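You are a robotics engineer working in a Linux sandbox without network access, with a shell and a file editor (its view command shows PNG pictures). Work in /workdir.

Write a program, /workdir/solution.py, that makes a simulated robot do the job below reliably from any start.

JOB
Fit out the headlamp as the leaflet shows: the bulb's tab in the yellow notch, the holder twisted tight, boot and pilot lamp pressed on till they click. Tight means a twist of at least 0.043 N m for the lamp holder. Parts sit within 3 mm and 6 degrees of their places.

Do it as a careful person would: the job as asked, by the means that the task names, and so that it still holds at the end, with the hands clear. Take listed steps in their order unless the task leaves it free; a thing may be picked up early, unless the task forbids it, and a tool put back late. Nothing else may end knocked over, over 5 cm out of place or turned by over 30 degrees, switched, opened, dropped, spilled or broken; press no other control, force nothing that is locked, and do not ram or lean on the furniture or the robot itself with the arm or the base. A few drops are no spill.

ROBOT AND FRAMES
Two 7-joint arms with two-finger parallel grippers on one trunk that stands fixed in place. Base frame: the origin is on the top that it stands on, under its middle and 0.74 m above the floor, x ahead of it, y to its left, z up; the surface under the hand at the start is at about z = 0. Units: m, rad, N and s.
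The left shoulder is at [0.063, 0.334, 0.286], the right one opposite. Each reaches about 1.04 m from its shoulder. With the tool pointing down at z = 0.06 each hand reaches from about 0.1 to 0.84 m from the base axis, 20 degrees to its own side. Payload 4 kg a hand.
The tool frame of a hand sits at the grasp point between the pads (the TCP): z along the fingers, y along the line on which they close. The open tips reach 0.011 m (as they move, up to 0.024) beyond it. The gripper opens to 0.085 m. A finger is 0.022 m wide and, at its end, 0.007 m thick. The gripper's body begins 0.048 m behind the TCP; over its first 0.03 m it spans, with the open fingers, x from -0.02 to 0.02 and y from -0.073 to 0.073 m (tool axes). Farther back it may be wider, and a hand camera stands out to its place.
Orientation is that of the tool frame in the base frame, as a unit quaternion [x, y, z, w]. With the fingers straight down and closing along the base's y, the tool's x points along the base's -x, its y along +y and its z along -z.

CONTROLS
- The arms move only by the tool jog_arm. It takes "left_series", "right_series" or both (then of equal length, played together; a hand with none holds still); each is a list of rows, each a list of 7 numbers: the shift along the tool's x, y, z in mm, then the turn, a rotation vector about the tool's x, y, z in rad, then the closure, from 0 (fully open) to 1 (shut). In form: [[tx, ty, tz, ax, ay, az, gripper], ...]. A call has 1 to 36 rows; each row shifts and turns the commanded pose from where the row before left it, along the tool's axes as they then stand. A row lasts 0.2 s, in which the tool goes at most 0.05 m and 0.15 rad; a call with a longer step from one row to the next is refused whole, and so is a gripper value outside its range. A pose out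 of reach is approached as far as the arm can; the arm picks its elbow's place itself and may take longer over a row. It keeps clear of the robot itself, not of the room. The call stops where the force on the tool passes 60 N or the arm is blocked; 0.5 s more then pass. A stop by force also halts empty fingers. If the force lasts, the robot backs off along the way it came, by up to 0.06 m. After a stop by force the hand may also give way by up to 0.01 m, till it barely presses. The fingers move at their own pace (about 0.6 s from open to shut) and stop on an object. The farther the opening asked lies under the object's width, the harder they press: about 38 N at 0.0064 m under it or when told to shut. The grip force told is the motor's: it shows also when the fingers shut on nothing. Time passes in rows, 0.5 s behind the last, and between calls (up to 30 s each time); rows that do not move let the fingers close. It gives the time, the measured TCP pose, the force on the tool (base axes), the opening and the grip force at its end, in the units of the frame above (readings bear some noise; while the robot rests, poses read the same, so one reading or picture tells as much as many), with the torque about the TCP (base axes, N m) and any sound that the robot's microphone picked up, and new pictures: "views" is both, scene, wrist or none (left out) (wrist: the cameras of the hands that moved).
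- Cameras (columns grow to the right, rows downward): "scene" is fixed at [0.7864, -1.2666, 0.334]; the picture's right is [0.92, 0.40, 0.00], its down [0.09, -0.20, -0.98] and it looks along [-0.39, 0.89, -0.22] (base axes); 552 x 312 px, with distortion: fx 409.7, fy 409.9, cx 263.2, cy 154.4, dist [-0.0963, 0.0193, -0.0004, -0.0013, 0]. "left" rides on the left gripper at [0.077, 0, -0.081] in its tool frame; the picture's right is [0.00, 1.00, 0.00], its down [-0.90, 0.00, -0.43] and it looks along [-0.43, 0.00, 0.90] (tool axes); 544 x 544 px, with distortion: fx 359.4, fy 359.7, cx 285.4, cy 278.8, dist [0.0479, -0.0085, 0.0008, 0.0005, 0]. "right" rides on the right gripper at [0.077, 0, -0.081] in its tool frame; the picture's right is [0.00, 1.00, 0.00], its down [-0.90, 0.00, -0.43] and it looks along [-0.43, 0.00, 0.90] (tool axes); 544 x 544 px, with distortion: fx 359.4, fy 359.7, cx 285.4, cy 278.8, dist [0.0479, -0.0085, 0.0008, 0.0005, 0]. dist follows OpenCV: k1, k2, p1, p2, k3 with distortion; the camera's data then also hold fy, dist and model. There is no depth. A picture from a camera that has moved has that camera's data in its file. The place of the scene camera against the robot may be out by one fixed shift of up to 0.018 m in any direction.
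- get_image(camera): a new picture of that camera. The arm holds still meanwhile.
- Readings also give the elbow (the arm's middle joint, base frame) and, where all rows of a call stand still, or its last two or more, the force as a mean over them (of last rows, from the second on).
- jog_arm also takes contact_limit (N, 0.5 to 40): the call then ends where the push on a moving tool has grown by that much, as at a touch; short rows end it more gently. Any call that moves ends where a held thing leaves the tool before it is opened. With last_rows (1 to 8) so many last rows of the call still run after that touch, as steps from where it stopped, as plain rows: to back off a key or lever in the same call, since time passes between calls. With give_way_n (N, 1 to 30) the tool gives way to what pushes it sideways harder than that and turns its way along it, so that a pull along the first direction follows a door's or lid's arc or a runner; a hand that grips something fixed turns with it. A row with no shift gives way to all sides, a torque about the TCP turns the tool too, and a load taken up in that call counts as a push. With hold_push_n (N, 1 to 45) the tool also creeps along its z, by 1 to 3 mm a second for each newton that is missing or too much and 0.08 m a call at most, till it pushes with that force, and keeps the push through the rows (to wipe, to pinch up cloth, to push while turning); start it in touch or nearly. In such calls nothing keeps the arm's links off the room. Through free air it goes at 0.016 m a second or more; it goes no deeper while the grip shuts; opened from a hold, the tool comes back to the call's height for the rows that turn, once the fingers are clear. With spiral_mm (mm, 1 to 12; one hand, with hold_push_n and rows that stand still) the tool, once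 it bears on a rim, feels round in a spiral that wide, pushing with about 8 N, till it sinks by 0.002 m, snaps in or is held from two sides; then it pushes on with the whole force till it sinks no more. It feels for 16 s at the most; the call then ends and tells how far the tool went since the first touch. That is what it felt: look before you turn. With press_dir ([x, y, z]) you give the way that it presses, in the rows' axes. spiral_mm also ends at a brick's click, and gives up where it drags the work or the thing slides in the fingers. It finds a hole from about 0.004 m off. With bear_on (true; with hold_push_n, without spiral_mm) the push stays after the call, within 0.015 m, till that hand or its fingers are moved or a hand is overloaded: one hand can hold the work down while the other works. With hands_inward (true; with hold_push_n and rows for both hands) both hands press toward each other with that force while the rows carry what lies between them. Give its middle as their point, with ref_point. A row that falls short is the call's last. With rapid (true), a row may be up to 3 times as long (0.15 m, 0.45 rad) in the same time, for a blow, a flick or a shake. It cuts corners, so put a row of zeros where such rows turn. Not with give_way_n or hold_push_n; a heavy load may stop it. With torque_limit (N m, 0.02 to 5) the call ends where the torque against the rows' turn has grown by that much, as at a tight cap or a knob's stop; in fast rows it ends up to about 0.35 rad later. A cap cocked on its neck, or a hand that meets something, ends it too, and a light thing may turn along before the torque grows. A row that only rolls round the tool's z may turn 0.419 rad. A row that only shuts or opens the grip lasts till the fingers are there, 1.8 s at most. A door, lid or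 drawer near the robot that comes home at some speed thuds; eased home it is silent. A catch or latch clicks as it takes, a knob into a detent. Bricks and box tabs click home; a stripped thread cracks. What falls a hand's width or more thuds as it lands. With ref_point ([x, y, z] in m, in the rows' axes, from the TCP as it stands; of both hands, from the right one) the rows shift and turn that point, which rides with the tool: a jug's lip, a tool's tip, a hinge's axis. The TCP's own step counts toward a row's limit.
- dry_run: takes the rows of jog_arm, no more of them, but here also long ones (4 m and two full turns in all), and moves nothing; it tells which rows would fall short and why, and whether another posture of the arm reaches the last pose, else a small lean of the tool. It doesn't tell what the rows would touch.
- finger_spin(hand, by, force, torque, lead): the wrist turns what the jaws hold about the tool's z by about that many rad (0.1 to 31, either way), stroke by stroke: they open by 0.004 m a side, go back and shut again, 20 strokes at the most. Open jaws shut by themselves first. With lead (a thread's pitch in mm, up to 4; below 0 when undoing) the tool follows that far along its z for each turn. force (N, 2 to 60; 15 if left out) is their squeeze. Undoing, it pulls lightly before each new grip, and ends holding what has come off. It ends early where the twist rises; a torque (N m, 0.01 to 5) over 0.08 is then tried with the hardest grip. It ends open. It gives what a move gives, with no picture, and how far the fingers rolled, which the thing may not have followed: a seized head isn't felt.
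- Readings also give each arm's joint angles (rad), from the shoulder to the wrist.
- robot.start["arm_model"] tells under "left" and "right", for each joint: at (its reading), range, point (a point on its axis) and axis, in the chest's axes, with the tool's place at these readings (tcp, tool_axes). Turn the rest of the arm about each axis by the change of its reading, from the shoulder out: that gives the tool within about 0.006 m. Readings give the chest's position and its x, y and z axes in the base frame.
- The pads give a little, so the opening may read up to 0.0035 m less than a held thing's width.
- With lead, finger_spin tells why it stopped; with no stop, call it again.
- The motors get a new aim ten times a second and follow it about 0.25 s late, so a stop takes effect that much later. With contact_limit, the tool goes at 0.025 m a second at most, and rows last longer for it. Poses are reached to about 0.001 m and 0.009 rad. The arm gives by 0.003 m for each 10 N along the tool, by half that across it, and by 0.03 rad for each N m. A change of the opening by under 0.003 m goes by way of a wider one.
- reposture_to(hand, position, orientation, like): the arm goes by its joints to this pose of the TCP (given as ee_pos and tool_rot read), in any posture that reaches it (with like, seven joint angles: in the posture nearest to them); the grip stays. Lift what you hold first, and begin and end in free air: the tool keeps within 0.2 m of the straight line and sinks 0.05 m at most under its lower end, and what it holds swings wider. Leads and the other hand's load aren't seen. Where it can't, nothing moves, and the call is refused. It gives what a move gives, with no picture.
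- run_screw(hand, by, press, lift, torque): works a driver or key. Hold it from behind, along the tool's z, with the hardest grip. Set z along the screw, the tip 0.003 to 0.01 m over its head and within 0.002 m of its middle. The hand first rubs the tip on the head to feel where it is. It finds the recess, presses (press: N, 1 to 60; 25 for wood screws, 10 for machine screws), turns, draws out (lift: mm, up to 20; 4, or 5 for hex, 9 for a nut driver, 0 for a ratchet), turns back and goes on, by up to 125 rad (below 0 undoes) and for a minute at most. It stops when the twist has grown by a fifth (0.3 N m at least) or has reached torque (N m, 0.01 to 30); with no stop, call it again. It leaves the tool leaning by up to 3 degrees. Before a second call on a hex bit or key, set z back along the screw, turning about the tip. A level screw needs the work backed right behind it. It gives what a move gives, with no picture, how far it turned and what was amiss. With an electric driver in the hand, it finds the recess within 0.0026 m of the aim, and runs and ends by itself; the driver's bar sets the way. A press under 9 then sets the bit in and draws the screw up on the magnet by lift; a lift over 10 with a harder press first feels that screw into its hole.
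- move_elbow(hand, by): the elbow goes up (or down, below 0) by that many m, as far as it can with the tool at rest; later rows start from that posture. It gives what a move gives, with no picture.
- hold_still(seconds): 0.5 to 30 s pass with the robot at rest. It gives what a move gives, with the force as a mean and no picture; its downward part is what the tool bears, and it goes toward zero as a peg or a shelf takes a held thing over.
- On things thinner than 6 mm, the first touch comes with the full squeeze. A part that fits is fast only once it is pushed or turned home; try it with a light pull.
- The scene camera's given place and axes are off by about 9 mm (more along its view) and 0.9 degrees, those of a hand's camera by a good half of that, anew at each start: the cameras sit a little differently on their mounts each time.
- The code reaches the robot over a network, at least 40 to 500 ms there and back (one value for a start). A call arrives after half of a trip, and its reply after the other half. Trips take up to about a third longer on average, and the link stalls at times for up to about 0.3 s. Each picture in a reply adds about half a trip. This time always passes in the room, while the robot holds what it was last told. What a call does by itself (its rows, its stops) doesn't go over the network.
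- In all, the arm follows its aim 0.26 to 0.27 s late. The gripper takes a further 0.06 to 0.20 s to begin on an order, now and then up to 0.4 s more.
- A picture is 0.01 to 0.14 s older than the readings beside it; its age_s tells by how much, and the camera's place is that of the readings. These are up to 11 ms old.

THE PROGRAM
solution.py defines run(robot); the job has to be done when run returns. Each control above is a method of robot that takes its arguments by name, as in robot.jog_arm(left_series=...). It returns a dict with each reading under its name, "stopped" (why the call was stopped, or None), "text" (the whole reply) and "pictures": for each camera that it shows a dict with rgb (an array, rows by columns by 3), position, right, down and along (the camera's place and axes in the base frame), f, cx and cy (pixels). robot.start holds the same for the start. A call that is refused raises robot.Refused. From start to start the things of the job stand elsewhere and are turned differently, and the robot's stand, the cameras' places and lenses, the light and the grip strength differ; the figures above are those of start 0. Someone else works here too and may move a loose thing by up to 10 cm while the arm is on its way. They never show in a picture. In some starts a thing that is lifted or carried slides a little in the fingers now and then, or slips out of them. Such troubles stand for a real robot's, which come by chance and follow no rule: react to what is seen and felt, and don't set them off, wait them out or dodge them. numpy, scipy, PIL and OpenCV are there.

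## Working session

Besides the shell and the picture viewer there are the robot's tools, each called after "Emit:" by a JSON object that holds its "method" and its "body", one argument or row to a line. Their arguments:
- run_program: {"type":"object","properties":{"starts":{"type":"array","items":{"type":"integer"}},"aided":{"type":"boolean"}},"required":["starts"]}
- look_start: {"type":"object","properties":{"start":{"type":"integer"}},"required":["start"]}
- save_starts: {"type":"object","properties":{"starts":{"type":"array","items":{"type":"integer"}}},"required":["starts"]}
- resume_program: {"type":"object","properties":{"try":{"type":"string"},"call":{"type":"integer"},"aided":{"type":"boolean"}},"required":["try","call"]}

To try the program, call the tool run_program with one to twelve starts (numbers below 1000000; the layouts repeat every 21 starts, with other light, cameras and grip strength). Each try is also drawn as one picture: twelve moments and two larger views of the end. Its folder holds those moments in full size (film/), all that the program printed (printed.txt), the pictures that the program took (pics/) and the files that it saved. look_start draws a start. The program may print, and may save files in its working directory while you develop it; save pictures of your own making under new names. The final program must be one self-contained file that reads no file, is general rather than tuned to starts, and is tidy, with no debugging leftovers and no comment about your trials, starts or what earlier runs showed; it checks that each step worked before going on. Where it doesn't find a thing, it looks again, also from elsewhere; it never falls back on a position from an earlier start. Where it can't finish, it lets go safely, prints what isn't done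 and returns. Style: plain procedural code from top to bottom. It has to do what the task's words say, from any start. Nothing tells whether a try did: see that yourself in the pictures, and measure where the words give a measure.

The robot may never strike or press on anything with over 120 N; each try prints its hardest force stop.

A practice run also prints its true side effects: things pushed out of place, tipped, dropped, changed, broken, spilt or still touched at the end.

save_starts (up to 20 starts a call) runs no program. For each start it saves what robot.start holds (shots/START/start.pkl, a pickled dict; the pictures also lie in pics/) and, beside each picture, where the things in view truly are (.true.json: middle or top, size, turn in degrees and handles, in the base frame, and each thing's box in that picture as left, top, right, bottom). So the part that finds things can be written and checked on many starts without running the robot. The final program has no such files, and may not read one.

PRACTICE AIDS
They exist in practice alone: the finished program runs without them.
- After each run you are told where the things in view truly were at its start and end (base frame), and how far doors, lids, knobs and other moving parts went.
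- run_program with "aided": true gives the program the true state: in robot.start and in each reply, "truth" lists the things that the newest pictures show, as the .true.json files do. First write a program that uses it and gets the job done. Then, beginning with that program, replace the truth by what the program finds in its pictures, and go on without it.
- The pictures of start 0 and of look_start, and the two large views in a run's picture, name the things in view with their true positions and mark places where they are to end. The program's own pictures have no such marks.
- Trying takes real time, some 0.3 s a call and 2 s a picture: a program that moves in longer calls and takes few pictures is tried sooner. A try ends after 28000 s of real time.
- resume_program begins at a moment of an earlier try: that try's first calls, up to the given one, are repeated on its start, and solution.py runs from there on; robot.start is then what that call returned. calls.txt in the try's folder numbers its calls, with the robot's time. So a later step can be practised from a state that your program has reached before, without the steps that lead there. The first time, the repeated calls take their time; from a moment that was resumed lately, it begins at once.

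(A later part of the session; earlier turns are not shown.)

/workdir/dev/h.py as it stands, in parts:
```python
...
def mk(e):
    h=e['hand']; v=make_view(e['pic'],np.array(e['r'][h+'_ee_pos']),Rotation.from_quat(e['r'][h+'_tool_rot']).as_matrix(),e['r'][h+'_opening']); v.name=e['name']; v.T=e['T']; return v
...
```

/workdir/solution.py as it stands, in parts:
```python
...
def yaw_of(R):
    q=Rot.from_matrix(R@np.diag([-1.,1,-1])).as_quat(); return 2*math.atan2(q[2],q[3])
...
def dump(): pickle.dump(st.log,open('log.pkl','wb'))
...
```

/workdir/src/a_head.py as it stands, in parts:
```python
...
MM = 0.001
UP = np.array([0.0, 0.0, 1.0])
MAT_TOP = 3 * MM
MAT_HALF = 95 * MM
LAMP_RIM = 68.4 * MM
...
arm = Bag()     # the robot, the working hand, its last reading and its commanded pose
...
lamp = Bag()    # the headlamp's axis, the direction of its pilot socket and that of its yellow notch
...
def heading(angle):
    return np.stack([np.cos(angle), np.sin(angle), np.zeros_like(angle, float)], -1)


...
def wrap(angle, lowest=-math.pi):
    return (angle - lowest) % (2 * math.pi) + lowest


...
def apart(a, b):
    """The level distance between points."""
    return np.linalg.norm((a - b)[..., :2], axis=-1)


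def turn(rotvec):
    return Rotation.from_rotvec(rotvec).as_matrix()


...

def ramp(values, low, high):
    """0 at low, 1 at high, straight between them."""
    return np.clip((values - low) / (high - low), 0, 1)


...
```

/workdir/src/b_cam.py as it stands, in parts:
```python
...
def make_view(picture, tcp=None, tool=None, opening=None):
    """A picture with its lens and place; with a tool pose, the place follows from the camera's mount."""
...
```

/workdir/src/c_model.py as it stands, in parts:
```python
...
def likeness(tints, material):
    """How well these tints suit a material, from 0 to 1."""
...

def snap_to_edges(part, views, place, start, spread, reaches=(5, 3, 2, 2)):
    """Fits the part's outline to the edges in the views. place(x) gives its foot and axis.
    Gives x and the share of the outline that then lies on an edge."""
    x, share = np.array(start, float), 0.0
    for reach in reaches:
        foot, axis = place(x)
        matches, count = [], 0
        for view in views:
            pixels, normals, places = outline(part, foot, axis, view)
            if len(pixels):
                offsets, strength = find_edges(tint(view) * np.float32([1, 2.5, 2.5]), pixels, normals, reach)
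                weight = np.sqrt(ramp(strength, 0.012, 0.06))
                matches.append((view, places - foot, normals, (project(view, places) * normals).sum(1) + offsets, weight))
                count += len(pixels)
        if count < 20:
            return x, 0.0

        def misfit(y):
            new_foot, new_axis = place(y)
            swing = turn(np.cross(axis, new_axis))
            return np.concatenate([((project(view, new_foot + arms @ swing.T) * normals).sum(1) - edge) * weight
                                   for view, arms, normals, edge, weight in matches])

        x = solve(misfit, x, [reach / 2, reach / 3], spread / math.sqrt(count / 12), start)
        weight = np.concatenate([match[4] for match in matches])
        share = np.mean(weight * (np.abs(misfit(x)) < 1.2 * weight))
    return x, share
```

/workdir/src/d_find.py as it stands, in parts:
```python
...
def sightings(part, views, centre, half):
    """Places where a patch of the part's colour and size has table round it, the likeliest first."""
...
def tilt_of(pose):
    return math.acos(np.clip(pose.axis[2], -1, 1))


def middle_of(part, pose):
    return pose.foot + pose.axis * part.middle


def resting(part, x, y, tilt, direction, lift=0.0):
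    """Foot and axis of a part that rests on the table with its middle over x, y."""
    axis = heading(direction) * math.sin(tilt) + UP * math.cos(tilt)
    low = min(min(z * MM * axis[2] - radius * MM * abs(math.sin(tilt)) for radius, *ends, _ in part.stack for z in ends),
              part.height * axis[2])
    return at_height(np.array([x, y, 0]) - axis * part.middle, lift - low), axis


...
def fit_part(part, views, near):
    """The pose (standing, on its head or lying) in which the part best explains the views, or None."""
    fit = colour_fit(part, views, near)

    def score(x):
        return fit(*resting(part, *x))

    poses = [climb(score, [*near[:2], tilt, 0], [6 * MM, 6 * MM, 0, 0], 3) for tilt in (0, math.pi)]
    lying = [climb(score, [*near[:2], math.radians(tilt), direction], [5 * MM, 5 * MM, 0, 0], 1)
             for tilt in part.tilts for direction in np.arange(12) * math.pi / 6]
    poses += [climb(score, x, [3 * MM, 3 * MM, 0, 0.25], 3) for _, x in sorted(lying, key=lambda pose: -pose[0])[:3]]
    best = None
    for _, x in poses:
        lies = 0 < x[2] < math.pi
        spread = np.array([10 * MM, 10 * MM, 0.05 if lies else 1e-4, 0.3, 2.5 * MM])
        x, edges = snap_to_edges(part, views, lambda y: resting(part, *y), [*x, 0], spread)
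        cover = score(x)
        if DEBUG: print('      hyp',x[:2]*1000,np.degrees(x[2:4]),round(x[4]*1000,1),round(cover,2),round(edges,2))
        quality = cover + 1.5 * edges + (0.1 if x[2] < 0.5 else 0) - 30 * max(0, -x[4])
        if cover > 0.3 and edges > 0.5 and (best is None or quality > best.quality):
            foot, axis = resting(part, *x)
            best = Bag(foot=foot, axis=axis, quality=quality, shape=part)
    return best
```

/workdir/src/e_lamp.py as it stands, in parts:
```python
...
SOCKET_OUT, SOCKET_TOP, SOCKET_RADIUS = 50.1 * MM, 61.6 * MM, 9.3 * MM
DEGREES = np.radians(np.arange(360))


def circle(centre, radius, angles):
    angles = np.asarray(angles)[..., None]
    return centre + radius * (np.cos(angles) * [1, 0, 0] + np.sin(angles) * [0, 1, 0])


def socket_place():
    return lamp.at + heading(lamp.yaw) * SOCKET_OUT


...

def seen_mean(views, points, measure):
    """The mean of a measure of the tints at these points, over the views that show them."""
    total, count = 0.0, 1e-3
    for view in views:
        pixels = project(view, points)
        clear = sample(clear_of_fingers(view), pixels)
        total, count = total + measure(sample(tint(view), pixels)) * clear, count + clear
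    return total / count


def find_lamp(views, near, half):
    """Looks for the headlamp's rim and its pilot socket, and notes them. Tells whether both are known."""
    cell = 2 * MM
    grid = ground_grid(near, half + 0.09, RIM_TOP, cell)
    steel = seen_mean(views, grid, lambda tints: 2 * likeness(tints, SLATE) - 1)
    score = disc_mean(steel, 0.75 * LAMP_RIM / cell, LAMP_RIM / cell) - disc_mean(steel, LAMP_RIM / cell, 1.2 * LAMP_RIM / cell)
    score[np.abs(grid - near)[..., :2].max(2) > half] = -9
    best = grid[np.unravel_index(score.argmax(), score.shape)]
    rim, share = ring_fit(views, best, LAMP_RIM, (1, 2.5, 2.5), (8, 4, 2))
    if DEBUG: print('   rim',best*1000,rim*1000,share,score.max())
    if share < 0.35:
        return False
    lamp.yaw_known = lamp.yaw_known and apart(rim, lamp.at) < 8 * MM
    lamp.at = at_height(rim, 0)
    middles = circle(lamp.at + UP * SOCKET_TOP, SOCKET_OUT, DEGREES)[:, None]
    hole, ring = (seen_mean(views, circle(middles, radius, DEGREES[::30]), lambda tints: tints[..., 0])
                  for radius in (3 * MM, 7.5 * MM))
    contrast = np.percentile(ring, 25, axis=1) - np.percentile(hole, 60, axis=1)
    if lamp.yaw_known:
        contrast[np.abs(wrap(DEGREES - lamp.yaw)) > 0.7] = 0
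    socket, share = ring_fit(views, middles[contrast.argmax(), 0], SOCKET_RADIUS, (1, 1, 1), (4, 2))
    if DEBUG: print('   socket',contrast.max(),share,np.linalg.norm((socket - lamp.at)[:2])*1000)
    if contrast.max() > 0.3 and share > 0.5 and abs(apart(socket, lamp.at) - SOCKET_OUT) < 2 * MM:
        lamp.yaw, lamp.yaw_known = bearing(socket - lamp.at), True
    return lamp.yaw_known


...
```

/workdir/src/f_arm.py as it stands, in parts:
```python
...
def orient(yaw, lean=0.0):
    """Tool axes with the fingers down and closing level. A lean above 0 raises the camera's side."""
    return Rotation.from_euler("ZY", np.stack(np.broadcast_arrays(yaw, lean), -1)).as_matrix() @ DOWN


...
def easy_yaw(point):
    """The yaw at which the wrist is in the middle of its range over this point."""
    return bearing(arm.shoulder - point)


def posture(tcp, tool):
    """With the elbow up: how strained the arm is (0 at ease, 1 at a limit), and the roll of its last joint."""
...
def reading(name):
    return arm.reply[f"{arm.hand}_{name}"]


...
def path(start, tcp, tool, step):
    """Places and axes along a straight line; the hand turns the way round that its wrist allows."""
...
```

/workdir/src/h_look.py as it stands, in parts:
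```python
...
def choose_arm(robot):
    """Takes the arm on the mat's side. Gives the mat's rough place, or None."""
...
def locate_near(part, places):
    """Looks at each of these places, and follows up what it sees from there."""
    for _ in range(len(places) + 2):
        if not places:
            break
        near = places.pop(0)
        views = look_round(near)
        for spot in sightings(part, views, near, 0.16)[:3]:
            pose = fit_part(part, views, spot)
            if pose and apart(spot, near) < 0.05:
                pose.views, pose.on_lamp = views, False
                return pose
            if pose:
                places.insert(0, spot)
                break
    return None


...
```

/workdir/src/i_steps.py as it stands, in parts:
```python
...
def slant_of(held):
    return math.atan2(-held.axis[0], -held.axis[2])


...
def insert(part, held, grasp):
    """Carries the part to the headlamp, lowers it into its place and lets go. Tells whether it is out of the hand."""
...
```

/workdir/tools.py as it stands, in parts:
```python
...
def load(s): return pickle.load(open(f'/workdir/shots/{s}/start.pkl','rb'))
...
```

View /workdir/tmp/a.png

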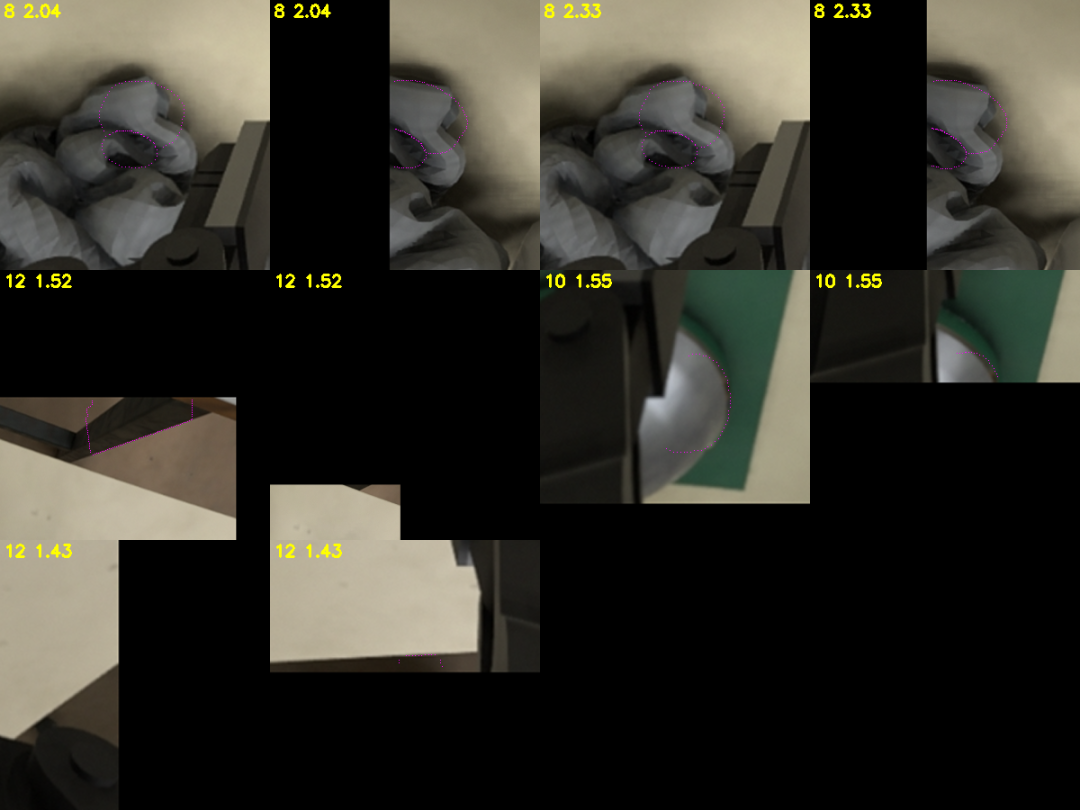

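```bash
cd /workdir; python - <<'E'
s=open('src/e_lamp.py').read()
a=s.index('def seen_mean'); b=s.index('def find_lamp')
sm=s[a:b]; s=s[:a]+s[b:]
a=s.index('def circle'); b=s.index('def socket_place')
ci=s[a:b]; s=s[:a]+s[b:]
s=s.replace("DEGREES = np.radians(np.arange(360))\n","")
open('src/e_lamp.py','w').write(s)
s=open('src/a_head.py').read()
s=s.replace("def ramp(",ci+"def ramp(").replace("MAT_TOP = 3","DEGREES = np.radians(np.arange(360))\nMAT_TOP = 3")
s=s.replace('''    angles = np.asarray(angles)[..., None]
    return centre + radius * (np.cos(angles) * [1, 0, 0] + np.sin(angles) * [0, 1, 0])''','''    return centre + radius * heading(angles)''')
open('src/a_head.py','w').write(s)
s=open('src/c_model.py').read()
s=s.replace("def snap_to_edges",sm+"def snap_to_edges")
open('src/c_model.py','w').write(s)
s=open('src/d_find.py').read()
s=s.replace('''        if cover > 0.3 and edges > 0.5 and (best is None or quality > best.quality):
            foot, axis = resting(part, *x)
            best = Bag(foot=foot, axis=axis, quality=quality, shape=part)
    return best
''','''        if cover > 0.3 and edges > 0.5 and (best is None or quality > best.quality):
            foot, axis = resting(part, *x)
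            best = Bag(foot=foot, axis=axis, quality=quality, shape=part)
    if best:
        ring = circle(best.foot + best.axis * part.height / 2, 42 * MM, DEGREES[::6])
        alike = seen_mean(views, ring, lambda tints: likeness(tints, part.colour))
        best.quality -= 1.5 * np.mean(alike * (apart(ring, lamp.at) > LAMP_RIM + 0.015))
        if DEBUG: print('      fit',part.name,best.foot*1000,best.axis,round(best.quality,2))
    return best if best and best.quality > 1.5 else None
''')
open('src/d_find.py','w').write(s)
s=open('src/h_look.py').read()
s=s.replace('''        for spot in sightings(part, views, near, 0.16)[:3]:
            pose = fit_part(part, views, spot)
            if pose and apart(spot, near) < 0.05:
                pose.views, pose.on_lamp = views, False
                return pose
            if pose:
                places.insert(0, spot)
                break
''','''        poses = [pose for spot in sightings(part, views, near, 0.16)[:2] if (pose := fit_part(part, views, spot))]
        if poses:
            pose = max(poses, key=lambda pose: pose.quality)
            if apart(middle_of(part, pose), near) < 0.05:
                pose.views, pose.on_lamp = views, False
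                return pose
            places.insert(0, middle_of(part, pose))
''')
open('src/h_look.py','w').write(s)
E
cat > dev/wrap.py <<'E'

# ================================================================ development wrapper
import pickle, sys, time, builtins, traceback
np.set_printoptions(suppress=True, precision=2, linewidth=220)
DEBUG = True
_log, _lines, _short, _T = [], [], [], {}
def print(*a):
    s = ' '.join(str(x) for x in a); _lines.append(s)
    if not s.startswith(' '): _short.append(s)
_N = {'bulb': 'headlamp bulb', 'lamp holder': 'lamp holder', 'dust boot': 'dust boot', 'pilot lamp': 'pilot lamp'}
def _stack():
    f, names = sys._getframe(2), []
    while f:
        n = f.f_code.co_name
        if n not in ('run', '_run', '<module>', '<genexpr>', 'wrapped', 'jog', '_jog', 'move') and f.f_globals is globals(): names.append(n)
        f = f.f_back
    return '<'.join(names[:3])
_cur = Bag(part=None)
def look():
    r = arm.robot.get_image(camera=arm.hand); p = dict(r['pictures'][arm.hand])
    v = make_view(p, arm.tcp, arm.tool, reading('opening'))
    p['png'] = cv2.imencode('.png', p.pop('rgb'))[1]
    for t in r.get('truth') or []: _T[t['name']] = t
    name = (_cur.part.name if _cur.part else '') + '/' + (lambda: _stack())().replace('look<', '').replace('<lambda><', '')
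    _log.append(dict(name=name, pic=p, truth=r.get('truth'), hand=arm.hand, r={k: x for k, x in arm.reply.items() if k not in ('pictures', 'truth', 'arm_model')}))
    t = {t['name']: t for t in r.get('truth') or []}.get(_N[_cur.part.name]) if _cur.part else None
    print('  look', len(_log) - 1, name, '' if not t else 'TRUE %s yaw %s tilt %s foot %s' % (t['centre'], t['yaw'], t['tilt'], t['foot_top_z'][0]))
    return v
_jog = jog
_SKIP = ('left_', 'right_', 'chest', 'time_s', 'truth')
def jog(rows, **o):
    s = _jog(rows, **o); r = arm.reply
    extra = [l[:110] for l in r['text'].split('\n') if not l.startswith(_SKIP) and 'joints allow' not in l]
    print('  %.1f' % r['time_s'], _stack(), len(rows), {k: x for k, x in o.items() if k != 'press_dir'} or '', np.round(arm.tcp * 1000, 1), 'yaw %.0f lean %.0f' % (np.degrees(yaw_of(arm.tool)), np.degrees(np.arctan2(arm.tool[2, 0], -arm.tool[2, 2]))), 'F', reading('ft_force'), 'Mz', reading('ft_torque')[2], 'op', reading('opening'), 'j', np.round(reading('joint angles'), 1).tolist(), extra or '')
    if 'left the tool' in r['text']: print('t%.0f SLIP' % r['time_s'])
    elif s and 'contact' not in s and 'torque' not in s and 'push' not in s: print('t%.0f STOP %s' % (r['time_s'], s[:80]))
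    if 'out of reach' in r['text']: print('t%.0f short in %s' % (r['time_s'], _stack()))
    return s
def _trace(name, say):
    f = globals()[name]
    def wrapped(*a, **k):
        if name == 'fit': _cur.part = a[0]
        t0 = time.process_time(); out = f(*a, **k)
        s = say(a, out)
        if s is not None: print(s)
        return out
    globals()[name] = wrapped
_trace('fit', lambda a, o: None)
_trace('locate', lambda a, o: 't%.0f %s %s' % (arm.reply['time_s'], a[0].name[:6], o and '%s %s tilt %.0f q%.1f' % ('lamp' if o.on_lamp else 'at', np.round(o.foot * 1000), np.degrees(tilt_of(o)), o.quality)))
_trace('pick', lambda a, o: None if o else 'pick failed')
_trace('line_up', lambda a, o: None if o else 'line_up failed')
_trace('check_hold', lambda a, o: '   held %s slant %.1f turn %s' % (np.round(a[1].foot * 1000, 1), np.degrees(slant_of(a[1])), a[1].turn and round(np.degrees(wrap(a[1].turn)), 1)))
_trace('find_lamp', lambda a, o: '   lamp %s %s %.1f' % (o, np.round(lamp.at * 1000, 1), np.degrees(getattr(lamp, 'yaw', 0))))
_trace('choose_grasp', lambda a, o: o and ((' ' if o.cost < 1 else '') + 'grasp cost %.1f lean %.0f->%.0f %s' % (o.cost, np.degrees(np.arctan2(o.tool[2, 0], -o.tool[2, 2])), np.degrees(np.arctan2(o.new_tool[2, 0], -o.new_tool[2, 2])), 'lamp' if o.spot is None else np.round(o.spot * 1000))))
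_run = run
def run(robot):
    try:
        _run(robot)
    except Exception:
        print(traceback.format_exc()[-700:])
    finally:
        pickle.dump(_log, open('log.pkl', 'wb')); open('trace.txt', 'w').write('\n'.join(_lines))
        builtins.print('\n'.join(_short), '\nt', arm.reply['time_s'], 'cpu %.0f' % time.process_time(), 'pics', len(_log))
E
cat > mk.sh <<'E'
#!/bin/bash
# ./mk.sh dev [extra] | final
cd /workdir
if [ "$1" = final ]; then cat src/[a-z]_*.py | grep -v "DEBUG" > solution.py
else cat src/[a-z]_*.py dev/wrap.py $2 > solution.py; fi
python -m py_compile solution.py && wc -l solution.py; python -m pyflakes solution.py 2>/dev/null | head
E
chmod +x mk.sh; cp solution.py dev/aided_solution.py; ./mk.sh dev; python - <<'E'
exec(open('/workdir/dev/h.py').read())
print(turn([0, -math.atan2(0.43, 0.9), 0]) @ turn(UP * math.pi / 2)); print(np.array([[0,1,0],[-0.9027,0,-0.4302],[-0.4302,0,0.9027]]).T)
class R: pass
for s in (0,2,45):
    r=R(); r.start=load(s); arm.__dict__.clear(); print(choose_arm(r),arm.hand,arm.shoulder,np.degrees(yaw_of(arm.tool)),posture(arm.tcp,arm.tool),reading('joint angles')[6])
    print(np.degrees(yaw_of(orient(1.0,0.5))))
    tool=orient(easy_yaw(arm.tcp)+1.0,0.4); p,a=path(arm.tcp,arm.tcp+[0.1,0,0],tool,0.04); print(len(p),np.abs(a[-1]-tool).max(),np.abs(a[0]-arm.tool).max(),[round(np.degrees(yaw_of(x))) for x in a[::5]], max(Rotation.from_matrix(x.T@y).magnitude() for x,y in zip(a,a[1:])))
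E
```

```text
1440 solution.py
[[ 0.   -0.9  -0.43]
 [ 1.    0.    0.  ]
 [ 0.   -0.43  0.9 ]]
[[ 0.   -0.9  -0.43]
 [ 1.    0.    0.  ]
 [ 0.   -0.43  0.9 ]]
[ 0.47 -0.5   0.  ] right [ 0.06 -0.33  0.29] 0.11459152082900069 (np.float64(0.7452687496990757), np.float64(-2.4825321871840296)) -2.374
57.29577951308232
29 2.220446049250313e-16 0.0 [0, 36, 71, -253, -217, -182] 0.12519283147761948
[0.56 0.41 0.  ] left [0.06 0.33 0.29] 0.0 (np.float64(1.1018518693667945), np.float64(2.856944462835134)) -2.587
57.29577951308232
18 5.551115123125783e-17 0.0 [0, -31, -63, -94] 0.11173503656450479
[ 0.48 -0.53  0.  ] right [ 0.06 -0.33  0.29] 0.0 (np.float64(0.17894244085947975), np.float64(-1.8878895629024537)) -1.731
57.29577951308232
25 1.1102230246251565e-16 0.0 [0, 34, 69, -257, -222] 0.12147611381176662
```

Emit:
{"method": "run_program", "body": {
  "starts": [0,3,16],
  "aided": true
}}

```text
start 0: the program ran to its end; ended at 217 s after 135 calls; force stops 0; side effects: none; picture: runs/012_start0/film.png
truly, at the start (base frame, m): headlamp middle [0.479, -0.502, 0.036], turned -48.0 degrees; headlamp bulb middle [0.354, -0.269, 0.026], turned 102.0 degrees; lamp holder middle [0.626, -0.691, 0.02], turned -9.0 degrees; dust boot middle [0.682, -0.61, 0.015], turned -43.0 degrees; pilot lamp middle [0.324, -0.538, 0.019], turned -86.0 degrees; lamp block middle [0.311, -0.382, 0.02], turned -45.0 degrees; leaflet middle [0.604, -0.235, 0.133], turned -47.0 degrees
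truly, at the end (base frame, m): headlamp middle [0.48, -0.502, 0.036], turned -48.0 degrees; headlamp bulb middle [0.479, -0.503, 0.059], turned -45.0 degrees; lamp holder middle [0.48, -0.502, 0.079], turned -48.0 degrees; dust boot middle [0.48, -0.502, 0.07], turned -42.0 degrees; pilot lamp middle [0.513, -0.539, 0.064], turned -66.0 degrees; lamp block middle [0.311, -0.382, 0.02], turned -45.0 degrees; leaflet middle [0.604, -0.235, 0.133], turned -47.0 degrees
t29 bulb at [ 353. -269.   -0.] tilt 0 q1.7
t64 bulb lamp [ 479. -501.   32.] tilt 0 q1.9
The bulb is fitted.
t71 lamp h at [ 626. -691.   -1.] tilt 0 q2.1
t104 lamp h lamp [ 479. -502.   61.] tilt 1 q2.3
t136 lamp h lamp [ 480. -502.   58.] tilt 1 q2.2
The lamp holder is fitted.
t143 dust b at [ 683. -609.   -1.] tilt 0 q2.0
t175 dust b lamp [ 479. -502.   54.] tilt 0 q2.0
The dust boot is fitted.
t182 pilot  at [ 324. -538.   -0.] tilt 0 q2.7
t214 pilot  lamp [ 513. -540.   44.] tilt 1 q2.3
The pilot lamp is fitted. 
t 216.6 cpu 39 pics 50

start 3: the program ran to its end; ended at 447 s after 256 calls; force stops 0; side effects: none; picture: runs/012_start3/film.png
truly, at the start (base frame, m): headlamp middle [0.471, -0.496, 0.036], turned -47.0 degrees; headlamp bulb middle [0.238, -0.35, 0.013], turned 122.0 degrees; lamp holder middle [0.474, -0.723, 0.02], turned -5.0 degrees; dust boot middle [0.695, -0.539, 0.015], turned -86.0 degrees; pilot lamp middle [0.346, -0.631, 0.019], turned -24.0 degrees; leaflet middle [0.578, -0.246, 0.133], turned -49.0 degrees; lamp block middle [0.295, -0.351, 0.02], turned -66.0 degrees
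truly, at the end (base frame, m): headlamp middle [0.471, -0.496, 0.036], turned -47.0 degrees; headlamp bulb middle [0.279, -0.116, 0.013], turned -146.0 degrees; lamp holder middle [0.474, -0.723, 0.02], turned -5.0 degrees; dust boot middle [0.695, -0.539, 0.015], turned -86.0 degrees; pilot lamp middle [0.346, -0.631, 0.019], turned -24.0 degrees; grey work t-shirt middle [0.081, -0.172, 0.044]; lamp block middle [0.295, -0.351, 0.02], turned -66.0 degrees; leaflet middle [0.578, -0.246, 0.133], turned -49.0 degrees
t29 bulb at [ 261. -339.    5.] tilt 76 q2.0
grasp cost 9.3 lean -24->-24 [ 286. -126.    0.]
grasp cost 9.3 lean -24->-24 [ 286. -126.    0.]
t69 STOP stopped in row 8 (right hand): the force on the tool changed by as much as was a
t79 bulb at [268. -95.   6.] tilt 76 q2.2
grasp cost 6.5 lean -36->40 lamp
grasp cost 6.5 lean -36->40 lamp
t99 short in travel<pick<fit
t100 short in pick<fit
t101 short in pick<fit
pick failed
t106 bulb at [269. -94.   6.] tilt 76 q2.3
grasp cost 9.0 lean -24->-24 [ 286. -126.    0.]
grasp cost 9.0 lean -24->-24 [ 286. -126.    0.]
t141 STOP stopped in row 9 (right hand): the force on the tool changed by as much as was a
t148 bulb at [269. -94.   6.] tilt 76 q2.2
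grasp cost 9.4 lean -30->-30 [ 286. -126.    0.]
grasp cost 9.4 lean -30->-30 [ 286. -126.    0.]
t184 STOP stopped in row 8 (right hand): the force on the tool changed by as much as was a
t192 bulb at [269. -94.   5.] tilt 76 q2.2
grasp cost 9.4 lean -30->-30 [ 286. -126.    0.]
grasp cost 9.4 lean -30->-30 [ 286. -126.    0.]
t227 STOP stopped in row 8 (right hand): the force on the tool changed by as much as was a
t235 bulb at [268. -95.   5.] tilt 76 q2.2
grasp cost 9.4 lean -30->-30 [ 286. -126.    0.]
grasp cost 9.4 lean -30->-30 [ 286. -126.    0.]
t271 STOP stopped in row 9 (right hand): the force on the tool changed by as much as was a
t279 bulb at [269. -93.   6.] tilt 76 q2.2
grasp cost 9.0 lean -24->-24 [ 286. -126.    0.]
grasp cost 9.0 lean -24->-24 [ 286. -126.    0.]
t314 STOP stopped in row 6 (right hand): the force on the tool changed by as much as was a
t322 bulb at [267. -96.   5.] tilt 76 q2.1
grasp cost 9.4 lean -30->-30 [ 286. -126.    0.]
grasp cost 9.4 lean -30->-30 [ 286. -126.    0.]
t357 STOP stopped in row 8 (right hand): the force on the tool changed by as much as was a
t365 bulb at [270. -95.   5.] tilt 76 q2.2
grasp cost 9.4 lean -30->-30 [ 286. -126.    0.]
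grasp cost 9.4 lean -30->-30 [ 286. -126.    0.]
t400 STOP stopped in row 8 (right hand): the force on the tool changed by as much as was a
t408 bulb at [267. -94.   5.] tilt 76 q2.2
grasp cost 9.0 lean -24->-24 [ 286. -126.    0.]
grasp cost 9.0 lean -24->-24 [ 286. -126.    0.]
t444 STOP stopped in row 9 (right hand): the force on the tool changed by as much as was a
Not done: bulb, lamp holder, dust boot, pilot lamp. 
t 446.7 cpu 79 pics 93

start 16: the program ran to its end; ended at 339 s after 219 calls; force stops 0; side effects: none; picture: runs/012_start16/film.png
truly, at the start (base frame, m): headlamp middle [0.474, -0.502, 0.036], turned -45.0 degrees; headlamp bulb middle [0.623, -0.477, 0.026], turned 162.0 degrees; lamp holder middle [0.417, -0.683, 0.02], turned 172.0 degrees; dust boot middle [0.607, -0.703, 0.015], turned -117.0 degrees; pilot lamp middle [0.351, -0.342, 0.019], turned 90.0 degrees; lamp block middle [0.397, -0.334, 0.02], turned -30.0 degrees; leaflet middle [0.621, -0.26, 0.133], turned -48.0 degrees
truly, at the end (base frame, m): headlamp middle [0.474, -0.502, 0.036], turned -45.0 degrees; lamp holder middle [0.474, -0.502, 0.079], turned -48.0 degrees; dust boot middle [0.474, -0.502, 0.07], turned -97.0 degrees; pilot lamp middle [0.351, -0.342, 0.019], turned 90.0 degrees; lamp block middle [0.397, -0.334, 0.02], turned -30.0 degrees; leaflet middle [0.621, -0.26, 0.133], turned -48.0 degrees; grey work t-shirt middle [0.081, -0.172, 0.044]
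t28 bulb at [ 622. -478.    1.] tilt 0 q1.9
t59 bulb lamp [ 474. -502.   34.] tilt 1 q2.3
The bulb is fitted.
t67 lamp h at [ 416. -683.    0.] tilt 0 q2.3
t103 lamp h lamp [ 474. -502.   63.] tilt 0 q2.3
t131 lamp h lamp [ 474. -502.   60.] tilt 0 q2.3
The lamp holder is fitted.
t138 dust b at [ 607. -703.    0.] tilt 0 q2.1
t171 dust b lamp [ 474. -502.   56.] tilt 1 q1.9
The dust boot is fitted.
t177 pilot  at [ 350. -343.   -0.] tilt 0 q2.0
pick failed
t190 pilot  at [ 351. -343.    0.] tilt 0 q2.0
pick failed
t207 pilot  at [ 350. -343.   -0.] tilt 0 q2.1
pick failed
t224 pilot  at [ 351. -343.    0.] tilt 0 q2.1
pick failed
t240 pilot  at [ 350. -343.   -1.] tilt 0 q2.0
pick failed
t258 pilot  at [ 351. -343.    0.] tilt 0 q2.0
pick failed
t275 pilot  at [ 350. -343.   -1.] tilt 0 q2.1
pick failed
t292 pilot  at [ 350. -343.    0.] tilt 0 q2.0
pick failed
t309 pilot  at [ 351. -342.   -0.] tilt 0 q2.0
pick failed
t327 pilot  at [ 350. -343.   -1.] tilt 0 q2.1
pick failed
Not done: pilot lamp. 
t 339.4 cpu 68 pics 85
```

```bash
cd /workdir; grep -n "t177" runs/012_start16/trace.txt; awk '/^t177/,/^t207/' runs/012_start16/trace.txt | grep -v "hyp\|sighting" | cut -c1-250; echo; awk '/^t29/,/^t148/' runs/012_start3/trace.txt | grep -v "hyp\|sighting\|^      \+\[" | cut -c1-290 | head -70
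```

```text
363:t177 pilot  at [ 350. -343.   -0.] tilt 0 q2.0
t177 pilot  at [ 350. -343.   -0.] tilt 0 q2.0
      home? pilot lamp [-158.74  195.07  -45.07] 0.0 False None
 grasp cost 0.6 lean -8->-8 lamp
   grasp pilot lamp 0.6 spot None False 8
  180.1 travel<pick<fit 3  [ 349.8 -345.7  161.4] yaw -120 lean -8 F [0.3, -0.1, -0.1] Mz -0.01 op 0.0344 j [0.0, 0.2, -0.0, 2.1, 0.2, 0.9, 0.9] 
  181.1 pick<fit 2  [ 348.  -345.3   93.2] yaw -120 lean -8 F [0.0, 0.4, -1.7] Mz 0.01 op 0.0342 j [0.1, 0.4, -0.0, 2.2, 0.2, 0.6, 0.8] 
  look 47 pilot lamp/pick<fit TRUE [0.351, -0.342, 0.019] yaw 90.0 tilt 1 foot 0.0
      again [ 0.28 -0.47] 0.44 0.57
  183.9 pick<fit 4 {'contact_limit': 4} [ 348.7 -344.9   47.7] yaw -120 lean -8 F [0.9, -0.5, -0.1] Mz 0.01 op 0.0342 j [0.1, 0.5, 0.0, 2.3, 0.3, 0.4, 0.7] 
  look 48 pilot lamp/pick<fit TRUE [0.351, -0.342, 0.019] yaw 90.0 tilt 1 foot 0.0
      again [-0.2  -0.33] -0.67 0.43
pick failed
  185.4 rise<fit 3  [ 348.  -343.3  159.9] yaw -120 lean -8 F [-0.2, 0.4, 0.3] Mz 0.03 op 0.0344 j [0.0, 0.2, -0.1, 2.2, 0.2, 0.8, 0.8] 
  186.8 travel<look_round<locate_near 3  [ 351.4 -343.3  159.8] yaw -132 lean -0 F [0.5, -0.7, -0.2] Mz 0.02 op 0.034 j [-0.1, 0.2, -0.0, 2.2, 0.0, 0.8, 0.9] 
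  look 49 pilot lamp/look_round<locate_near TRUE [0.351, -0.342, 0.019] yaw 90.0 tilt 1 foot 0.0
  190.2 travel<look_round<locate_near 13  [ 351.3 -343.2  159.8] yaw -232 lean -0 F [-0.7, -0.1, -1.0] Mz 0.01 op 0.0344 j [0.2, 0.2, 0.3, 2.2, -0.1, 0.8, -0.8] 
  look 50 pilot lamp/look_round<locate_near TRUE [0.351, -0.342, 0.019] yaw 90.0 tilt 1 foot 0.0
      fit pilot lamp [ 350.72 -342.67    0.1 ] [ 0. -0.  1.] 2.03
      fit pilot lamp [ 165.01 -521.44    7.95] [-0.74  0.67 -0.  ] 1.17
t190 pilot  at [ 351. -343.    0.] tilt 0 q2.0
      home? pilot lamp [-158.45  195.    -44.9 ] 0.0 False None
 grasp cost 0.6 lean -8->-8 lamp
   grasp pilot lamp 0.6 spot None False 8
  197.2 travel<pick<fit 16  [ 350.6 -343.8  160.2] yaw -120 lean -8 F [0.2, 0.1, -0.9] Mz 0.01 op 0.034 j [0.0, 0.2, -0.0, 2.2, 0.2, 0.8, 0.9] 
  198.2 pick<fit 2  [ 348.9 -345.    94.1] yaw -120 lean -8 F [-0.3, 0.2, -0.2] Mz -0.01 op 0.0345 j [0.1, 0.4, -0.0, 2.2, 0.2, 0.6, 0.8] 
  look 51 pilot lamp/pick<fit TRUE [0.351, -0.342, 0.019] yaw 90.0 tilt 1 foot 0.0
      again [-0.06  0.23] 0.48 0.58
  200.8 pick<fit 4 {'contact_limit': 4} [ 348.9 -344.7   48.5] yaw -120 lean -8 F [0.3, 0.1, 0.2] Mz -0.03 op 0.0341 j [0.1, 0.5, 0.0, 2.3, 0.3, 0.4, 0.7] 
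  look 52 pilot lamp/pick<fit TRUE [0.351, -0.342, 0.019] yaw 90.0 tilt 1 foot 0.0
      again [-0.09 -0.78] -0.63 0.46
pick failed
  202.5 rise<fit 3  [ 349.4 -343.4  160.6] yaw -120 lean -8 F [-0.3, -0.4, -0.8] Mz 0.02 op 0.0341 j [0.0, 0.2, -0.1, 2.2, 0.2, 0.8, 0.8] 
  203.8 travel<look_round<locate_near 3  [ 350.6 -341.8  159.5] yaw -132 lean 0 F [-0.4, 0.4, 0.1] Mz 0.0 op 0.0341 j [-0.1, 0.2, -0.0, 2.2, 0.0, 0.7, 0.9] 
  look 53 pilot lamp/look_round<locate_near TRUE [0.351, -0.342, 0.019] yaw 90.0 tilt 1 foot 0.0
  207.2 travel<look_round<locate_near 13  [ 351.5 -343.2  158.5] yaw -233 lean -0 F [0.5, -0.5, -0.5] Mz -0.05 op 0.0343 j [0.2, 0.2, 0.2, 2.2, -0.1, 0.7, -0.8] 
  look 54 pilot lamp/look_round<locate_near TRUE [0.351, -0.342, 0.019] yaw 90.0 tilt 1 foot 0.0
      fit pilot lamp [ 350.28 -342.5    -0.38] [ 0. -0.  1.] 2.08
t207 pilot  at [ 350. -343.   -0.] tilt 0 q2.1

t29 bulb at [ 261. -339.    5.] tilt 76 q2.0
      home? bulb [-242.9   139.46  -56.4 ] 75.8 False None
grasp cost 9.3 lean -24->-24 [ 286. -126.    0.]
  34.4 travel<look_round<fit 8  [ 260.3 -361.   160.3] yaw -189 lean -13 F [0.1, -0.7, -0.2] Mz -0.01 op 0.0423 j [-0.2, 0.2, -0.1, 2.3, 0.0, 0.9, -0.0] 
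  look 8 bulb/look_round<fit TRUE [0.238, -0.35, 0.013] yaw 122.0 tilt 76 foot -0.01
  39.1 travel<look_round<fit 20  [ 260.6 -360.2  160.4] yaw 40 lean 8 F [-1.2, 0.3, -0.3] Mz 0.0 op 0.0423 j [-0.1, 0.2, 0.1, 2.3, -0.0, 0.9, -2.2] 
  look 9 bulb/look_round<fit TRUE [0.238, -0.35, 0.013] yaw 122.0 tilt 76 foot -0.01
  47.4 travel<look_round<fit 36  [ 260.1 -360.7  160.2] yaw -58 lean 8 F [-1.0, -0.4, 0.7] Mz 0.0 op 0.0423 j [-0.4, 0.2, -0.3, 2.3, 0.1, 0.9, 2.2] 
  look 10 bulb/look_round<fit TRUE [0.238, -0.35, 0.013] yaw 122.0 tilt 76 foot -0.01
grasp cost 9.3 lean -24->-24 [ 286. -126.    0.]
   grasp bulb 9.3 spot [ 0.29 -0.13  0.  ] False 100
  51.9 travel<pick<fit 16  [ 226.6 -357.3  159.7] yaw -152 lean -24 F [-1.2, -0.9, -0.6] Mz -0.02 op 0.0423 j [-0.1, 0.2, -0.2, 2.3, 0.2, 1.0, 0.2] 
  52.9 pick<fit 2  [ 225.3 -357.7   85. ] yaw -152 lean -24 F [-0.3, -0.6, 0.5] Mz 0.03 op 0.0423 j [-0.1, 0.5, -0.2, 2.4, 0.3, 0.8, 0.0] 
  look 11 bulb/pick<fit TRUE [0.238, -0.35, 0.013] yaw 122.0 tilt 76 foot -0.01
      again [0.23 0.38] 1.14 0.59
  55.5 pick<fit 4 {'contact_limit': 4} [ 227.1 -356.5   39.8] yaw -152 lean -24 F [0.3, 0.3, 0.9] Mz -0.01 op 0.0423 j [-0.0, 0.6, -0.2, 2.4, 0.4, 0.6, -0.1] 
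  look 12 bulb/pick<fit TRUE [0.238, -0.35, 0.013] yaw 122.0 tilt 76 foot -0.01
      again [-0.13 -0.63] 0.46 0.56
  57.1 fingers<pick<fit 1  [ 227.1 -356.5   39.9] yaw -152 lean -24 F [0.9, -0.5, 0.1] Mz 0.0 op 0.0149 j [-0.0, 0.6, -0.2, 2.4, 0.4, 0.6, -0.1] 
  58.6 rise<travel<set_down 4  [ 227.3 -355.5  159.2] yaw -152 lean -24 F [-0.2, -0.1, 0.6] Mz 0.0 op 0.0149 j [-0.1, 0.2, -0.3, 2.3, 0.2, 1.0, 0.2] 
  61.8 travel<set_down<fit 12  [ 285.1 -125.8  161.3] yaw -60 lean -24 F [-0.4, 0.0, 0.2] Mz 0.0 op 0.0149 j [0.6, 0.4, -0.7, 2.1, 0.7, 1.1, 0.4] 
  look 13 bulb/check_hold<set_down TRUE [0.278, -0.115, 0.134] yaw -147.0 tilt 76 foot 0.111
   held [49.   0.  16.1] slant 99.8 turn None
  64.0 set_down<fit 3  [ 286.5 -127.6   69.8] yaw -60 lean -24 F [1.0, -0.7, -0.1] Mz -0.01 op 0.0149 j [0.6, 0.7, -0.6, 2.1, 0.9, 0.9, 0.2] 
  look 14 bulb/check_hold<set_down TRUE [0.28, -0.117, 0.043] yaw -147.0 tilt 76 foot 0.02
   held [49.   0.  16.1] slant 99.8 turn None
  66.6 set_down<fit 1 {'contact_limit': 3} [ 286.4 -127.9   45.5] yaw -60 lean -24 F [0.3, -0.5, 0.7] Mz 0.0 op 0.0149 j [0.7, 0.7, -0.6, 2.2, 0.9, 0.9, 0.1] 
  68.7 set_down<fit 14 {'contact_limit': 1.5} [ 287.6 -127.4   40.1] yaw -60 lean -24 F [0.3, -0.8, 0.1] Mz 0.01 op 0.0149 j [0.7, 0.7, -0.5, 2.2, 0.9, 0.9, 0.1] ['stopped in row 8 (right hand): the force on the tool changed by as much as was asked; the commanded pose now l']
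t69 STOP stopped in row 8 (right hand): the force on the tool changed by as much as was a
  69.8 fingers<let_go<set_down 1  [ 287.6 -127.5   40.1] yaw -60 lean -24 F [1.5, -0.6, 0.2] Mz -0.03 op 0.0428 j [0.7, 0.7, -0.5, 2.2, 0.9, 0.9, 0.1] 
  71.2 rise<let_go<set_down 3  [ 286.2 -127.7  160.5] yaw -60 lean -24 F [0.7, 0.5, -0.3] Mz -0.02 op 0.0421 j [0.5, 0.4, -0.7, 2.1, 0.7, 1.1, 0.4] 
  75.3 travel<look_round<locate_near 7  [ 286.9 -125.9  160.6] yaw -88 lean 0 F [0.5, -1.1, -1.1] Mz 0.01 op 0.0421 j [0.7, 0.2, 0.0, 2.2, 0.0, 0.8, 0.9] 
  look 15 bulb/look_round<locate_near TRUE [0.28, -0.117, 0.013] yaw -147.0 tilt 76 foot -0.01
  78.6 travel<look_round<locate_near 13  [ 286.7 -126.2  159.8] yaw -188 lean -0 F [0.5, -0.2, -0.1] Mz 0.0 op 0.0428 j [1.0, 0.2, 0.3, 2.2, -0.1, 0.8, -0.7] 
  look 16 bulb/look_round<locate_near TRUE [0.28, -0.117, 0.013] yaw -147.0 tilt 76 foot -0.01
      fit bulb [268.39 -94.59   5.65] [ 0.49 -0.84  0.24] 2.23
t79 bulb at [268. -95.   6.] tilt 76 q2.2
      home? bulb [-184.54  369.14  -56.26] 76.2 False None
grasp cost 6.5 lean -36->40 lamp
  82.6 travel<look_round<fit 7  [ 287.5 -126.2  159.8] yaw -138 lean 0 F [0.8, 1.0, 0.2] Mz -0.01 op 0.0428 j [0.9, 0.2, 0.2, 2.2, -0.0, 0.8, 0.1] 
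  look 17 bulb/look_round<fit TRUE [0.28, -0.117, 0.013] yaw -147.0 tilt 76 foot -0.01
  86.7 travel<look_round<fit 17  [ 287.1 -125.9  160.3] yaw -268 lean -0 F [-1.0, 0.8, 0.6] Mz 0.0 op 0.0428 j [1.2, 0.2, 0.6, 2.2, -0.2, 0.8, -2.0] 
  look 18 bulb/look_round<fit TRUE [0.28, -0.117, 0.013] yaw -147.0 tilt 76 foot -0.01
  94.3 travel<look_round<fit 33  [ 286.9 -126.2  159.9] yaw -8 lean 0 F [1.3, -0.3, -0.1] Mz 0.01 op 0.0424 j [0.5, 0.2, -0.2, 2.2, 0.1, 0.8, 2.2] 
  look 19 bulb/look_round<fit TRUE [0.28, -0.117, 0.013] yaw -147.0 tilt 76 foot -0.01
grasp cost 6.5 lean -36->40 lamp
   grasp bulb 6.5 spot None False -40
  99.3 travel<pick<fit 34  [ 292.4 -135.2  160.6] yaw -110 lean -16 F [0.1, 1.3, -0.4] Mz -0.02 op 0.0424 j [0.9, 0.4, 0.1, 2.0, 0.1, 1.1, 0.4] ['right hand out of reach, approached as far as the arm can: row 16 (row 16: the arm would meet the other arm; s']
t99 short in travel<pick<fit
  100.0 pick<fit 19  [ 292.4 -135.2  160.6] yaw -110 lean -16 F [0.3, -0.4, -0.7] Mz 0.0 op 0.0424 j [0.9, 0.4, 0.1, 2.0, 0.1, 1.1, 0.4] ['right hand out of reach, approached as far as the arm can: row 1 (row 1: the arm would meet the other arm; sho']
t100 short in pick<fit
  look 20 bulb/pick<fit TRUE [0.28, -0.117, 0.013] yaw -147.0 tilt 76 foot -0.01
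      again [0.49 0.04] 1.57 0.64
  101.0 pick<fit 19 {'contact_limit': 4} [ 292.4 -135.2  160.6] yaw -110 lean -16 F [0.5, 0.8, -0.7] Mz 0.01 op 0.0424 j [0.9, 0.4, 0.1, 2.0, 0.1, 1.1, 0.4] ['right hand out of reach, approached as far as the arm can: row 1 (row 1: the arm would meet the other arm; sho']
t101 short in pick<fit
pick failed
  102.6 travel<look_round<locate_near 5  [ 287.4 -126.3  161.3] yaw -88 lean 0 F [0.1, -0.3, 0.3] Mz 0.0 op 0.0424 j [0.8, 0.2, 0.0, 2.2, -0.0, 0.8, 0.9] 
  look 21 bulb/look_round<locate_near TRUE [0.28, -0.117, 0.013] yaw -147.0 tilt 76 foot -0.01
  105.9 travel<look_round<locate_near 13  [ 287.  -126.   160.2] yaw -188 lean -0 F [-0.2, -0.3, -0.3] Mz 0.04 op 0.0424 j [1.0, 0.2, 0.3, 2.2, -0.1, 0.8, -0.7] 
  look 22 bulb/look_round<locate_near TRUE [0.28, -0.117, 0.013] yaw -147.0 tilt 76 foot -0.01
      fit bulb [269.03 -94.21   5.68] [ 0.47 -0.85  0.24] 2.26
t106 bulb at [269. -94.   6.] tilt 76 q2.3
      home? bulb [-184.41  369.26  -56.14] 76.0 False None
grasp cost 9.0 lean -24->-24 [ 286. -126.    0.]
  109.7 travel<look_round<fit 7  [ 287.4 -126.4  159.9] yaw -138 lean 0 F [-0.3, 0.9, 0.6] Mz 0.01 op 0.0424 j [0.9, 0.2, 0.2, 2.2, -0.1, 0.8, 0.1] 
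  look 23 bulb/look_round<fit TRUE [0.28, -0.117, 0.013] yaw -147.0 tilt 76 foot -0.01
  113.8 travel<look_round<fit 17  [ 286.8 -125.3  160.3] yaw -268 lean -0 F [0.3, -0.2, 0.3] Mz 0.01 op 0.0424 j [1.2, 0.2, 0.6, 2.2, -0.2, 0.8, -2.0] 
  look 24 bulb/look_round<fit TRUE [0.28, -0.117, 0.013] yaw -147.0 tilt 76 foot -0.01
  121.1 travel<look_round<fit 33  [ 286.6 -125.6  160. ] yaw -8 lean -0 F [-0.4, -0.1, 0.6] Mz 0.02 op 0.0424 j [0.5, 0.2, -0.2, 2.2, 0.1, 0.8, 2.2] 
  look 25 bulb/look_round<fit TRUE [0.28, -0.117, 0.013] yaw -147.0 tilt 76 foot -0.01
```

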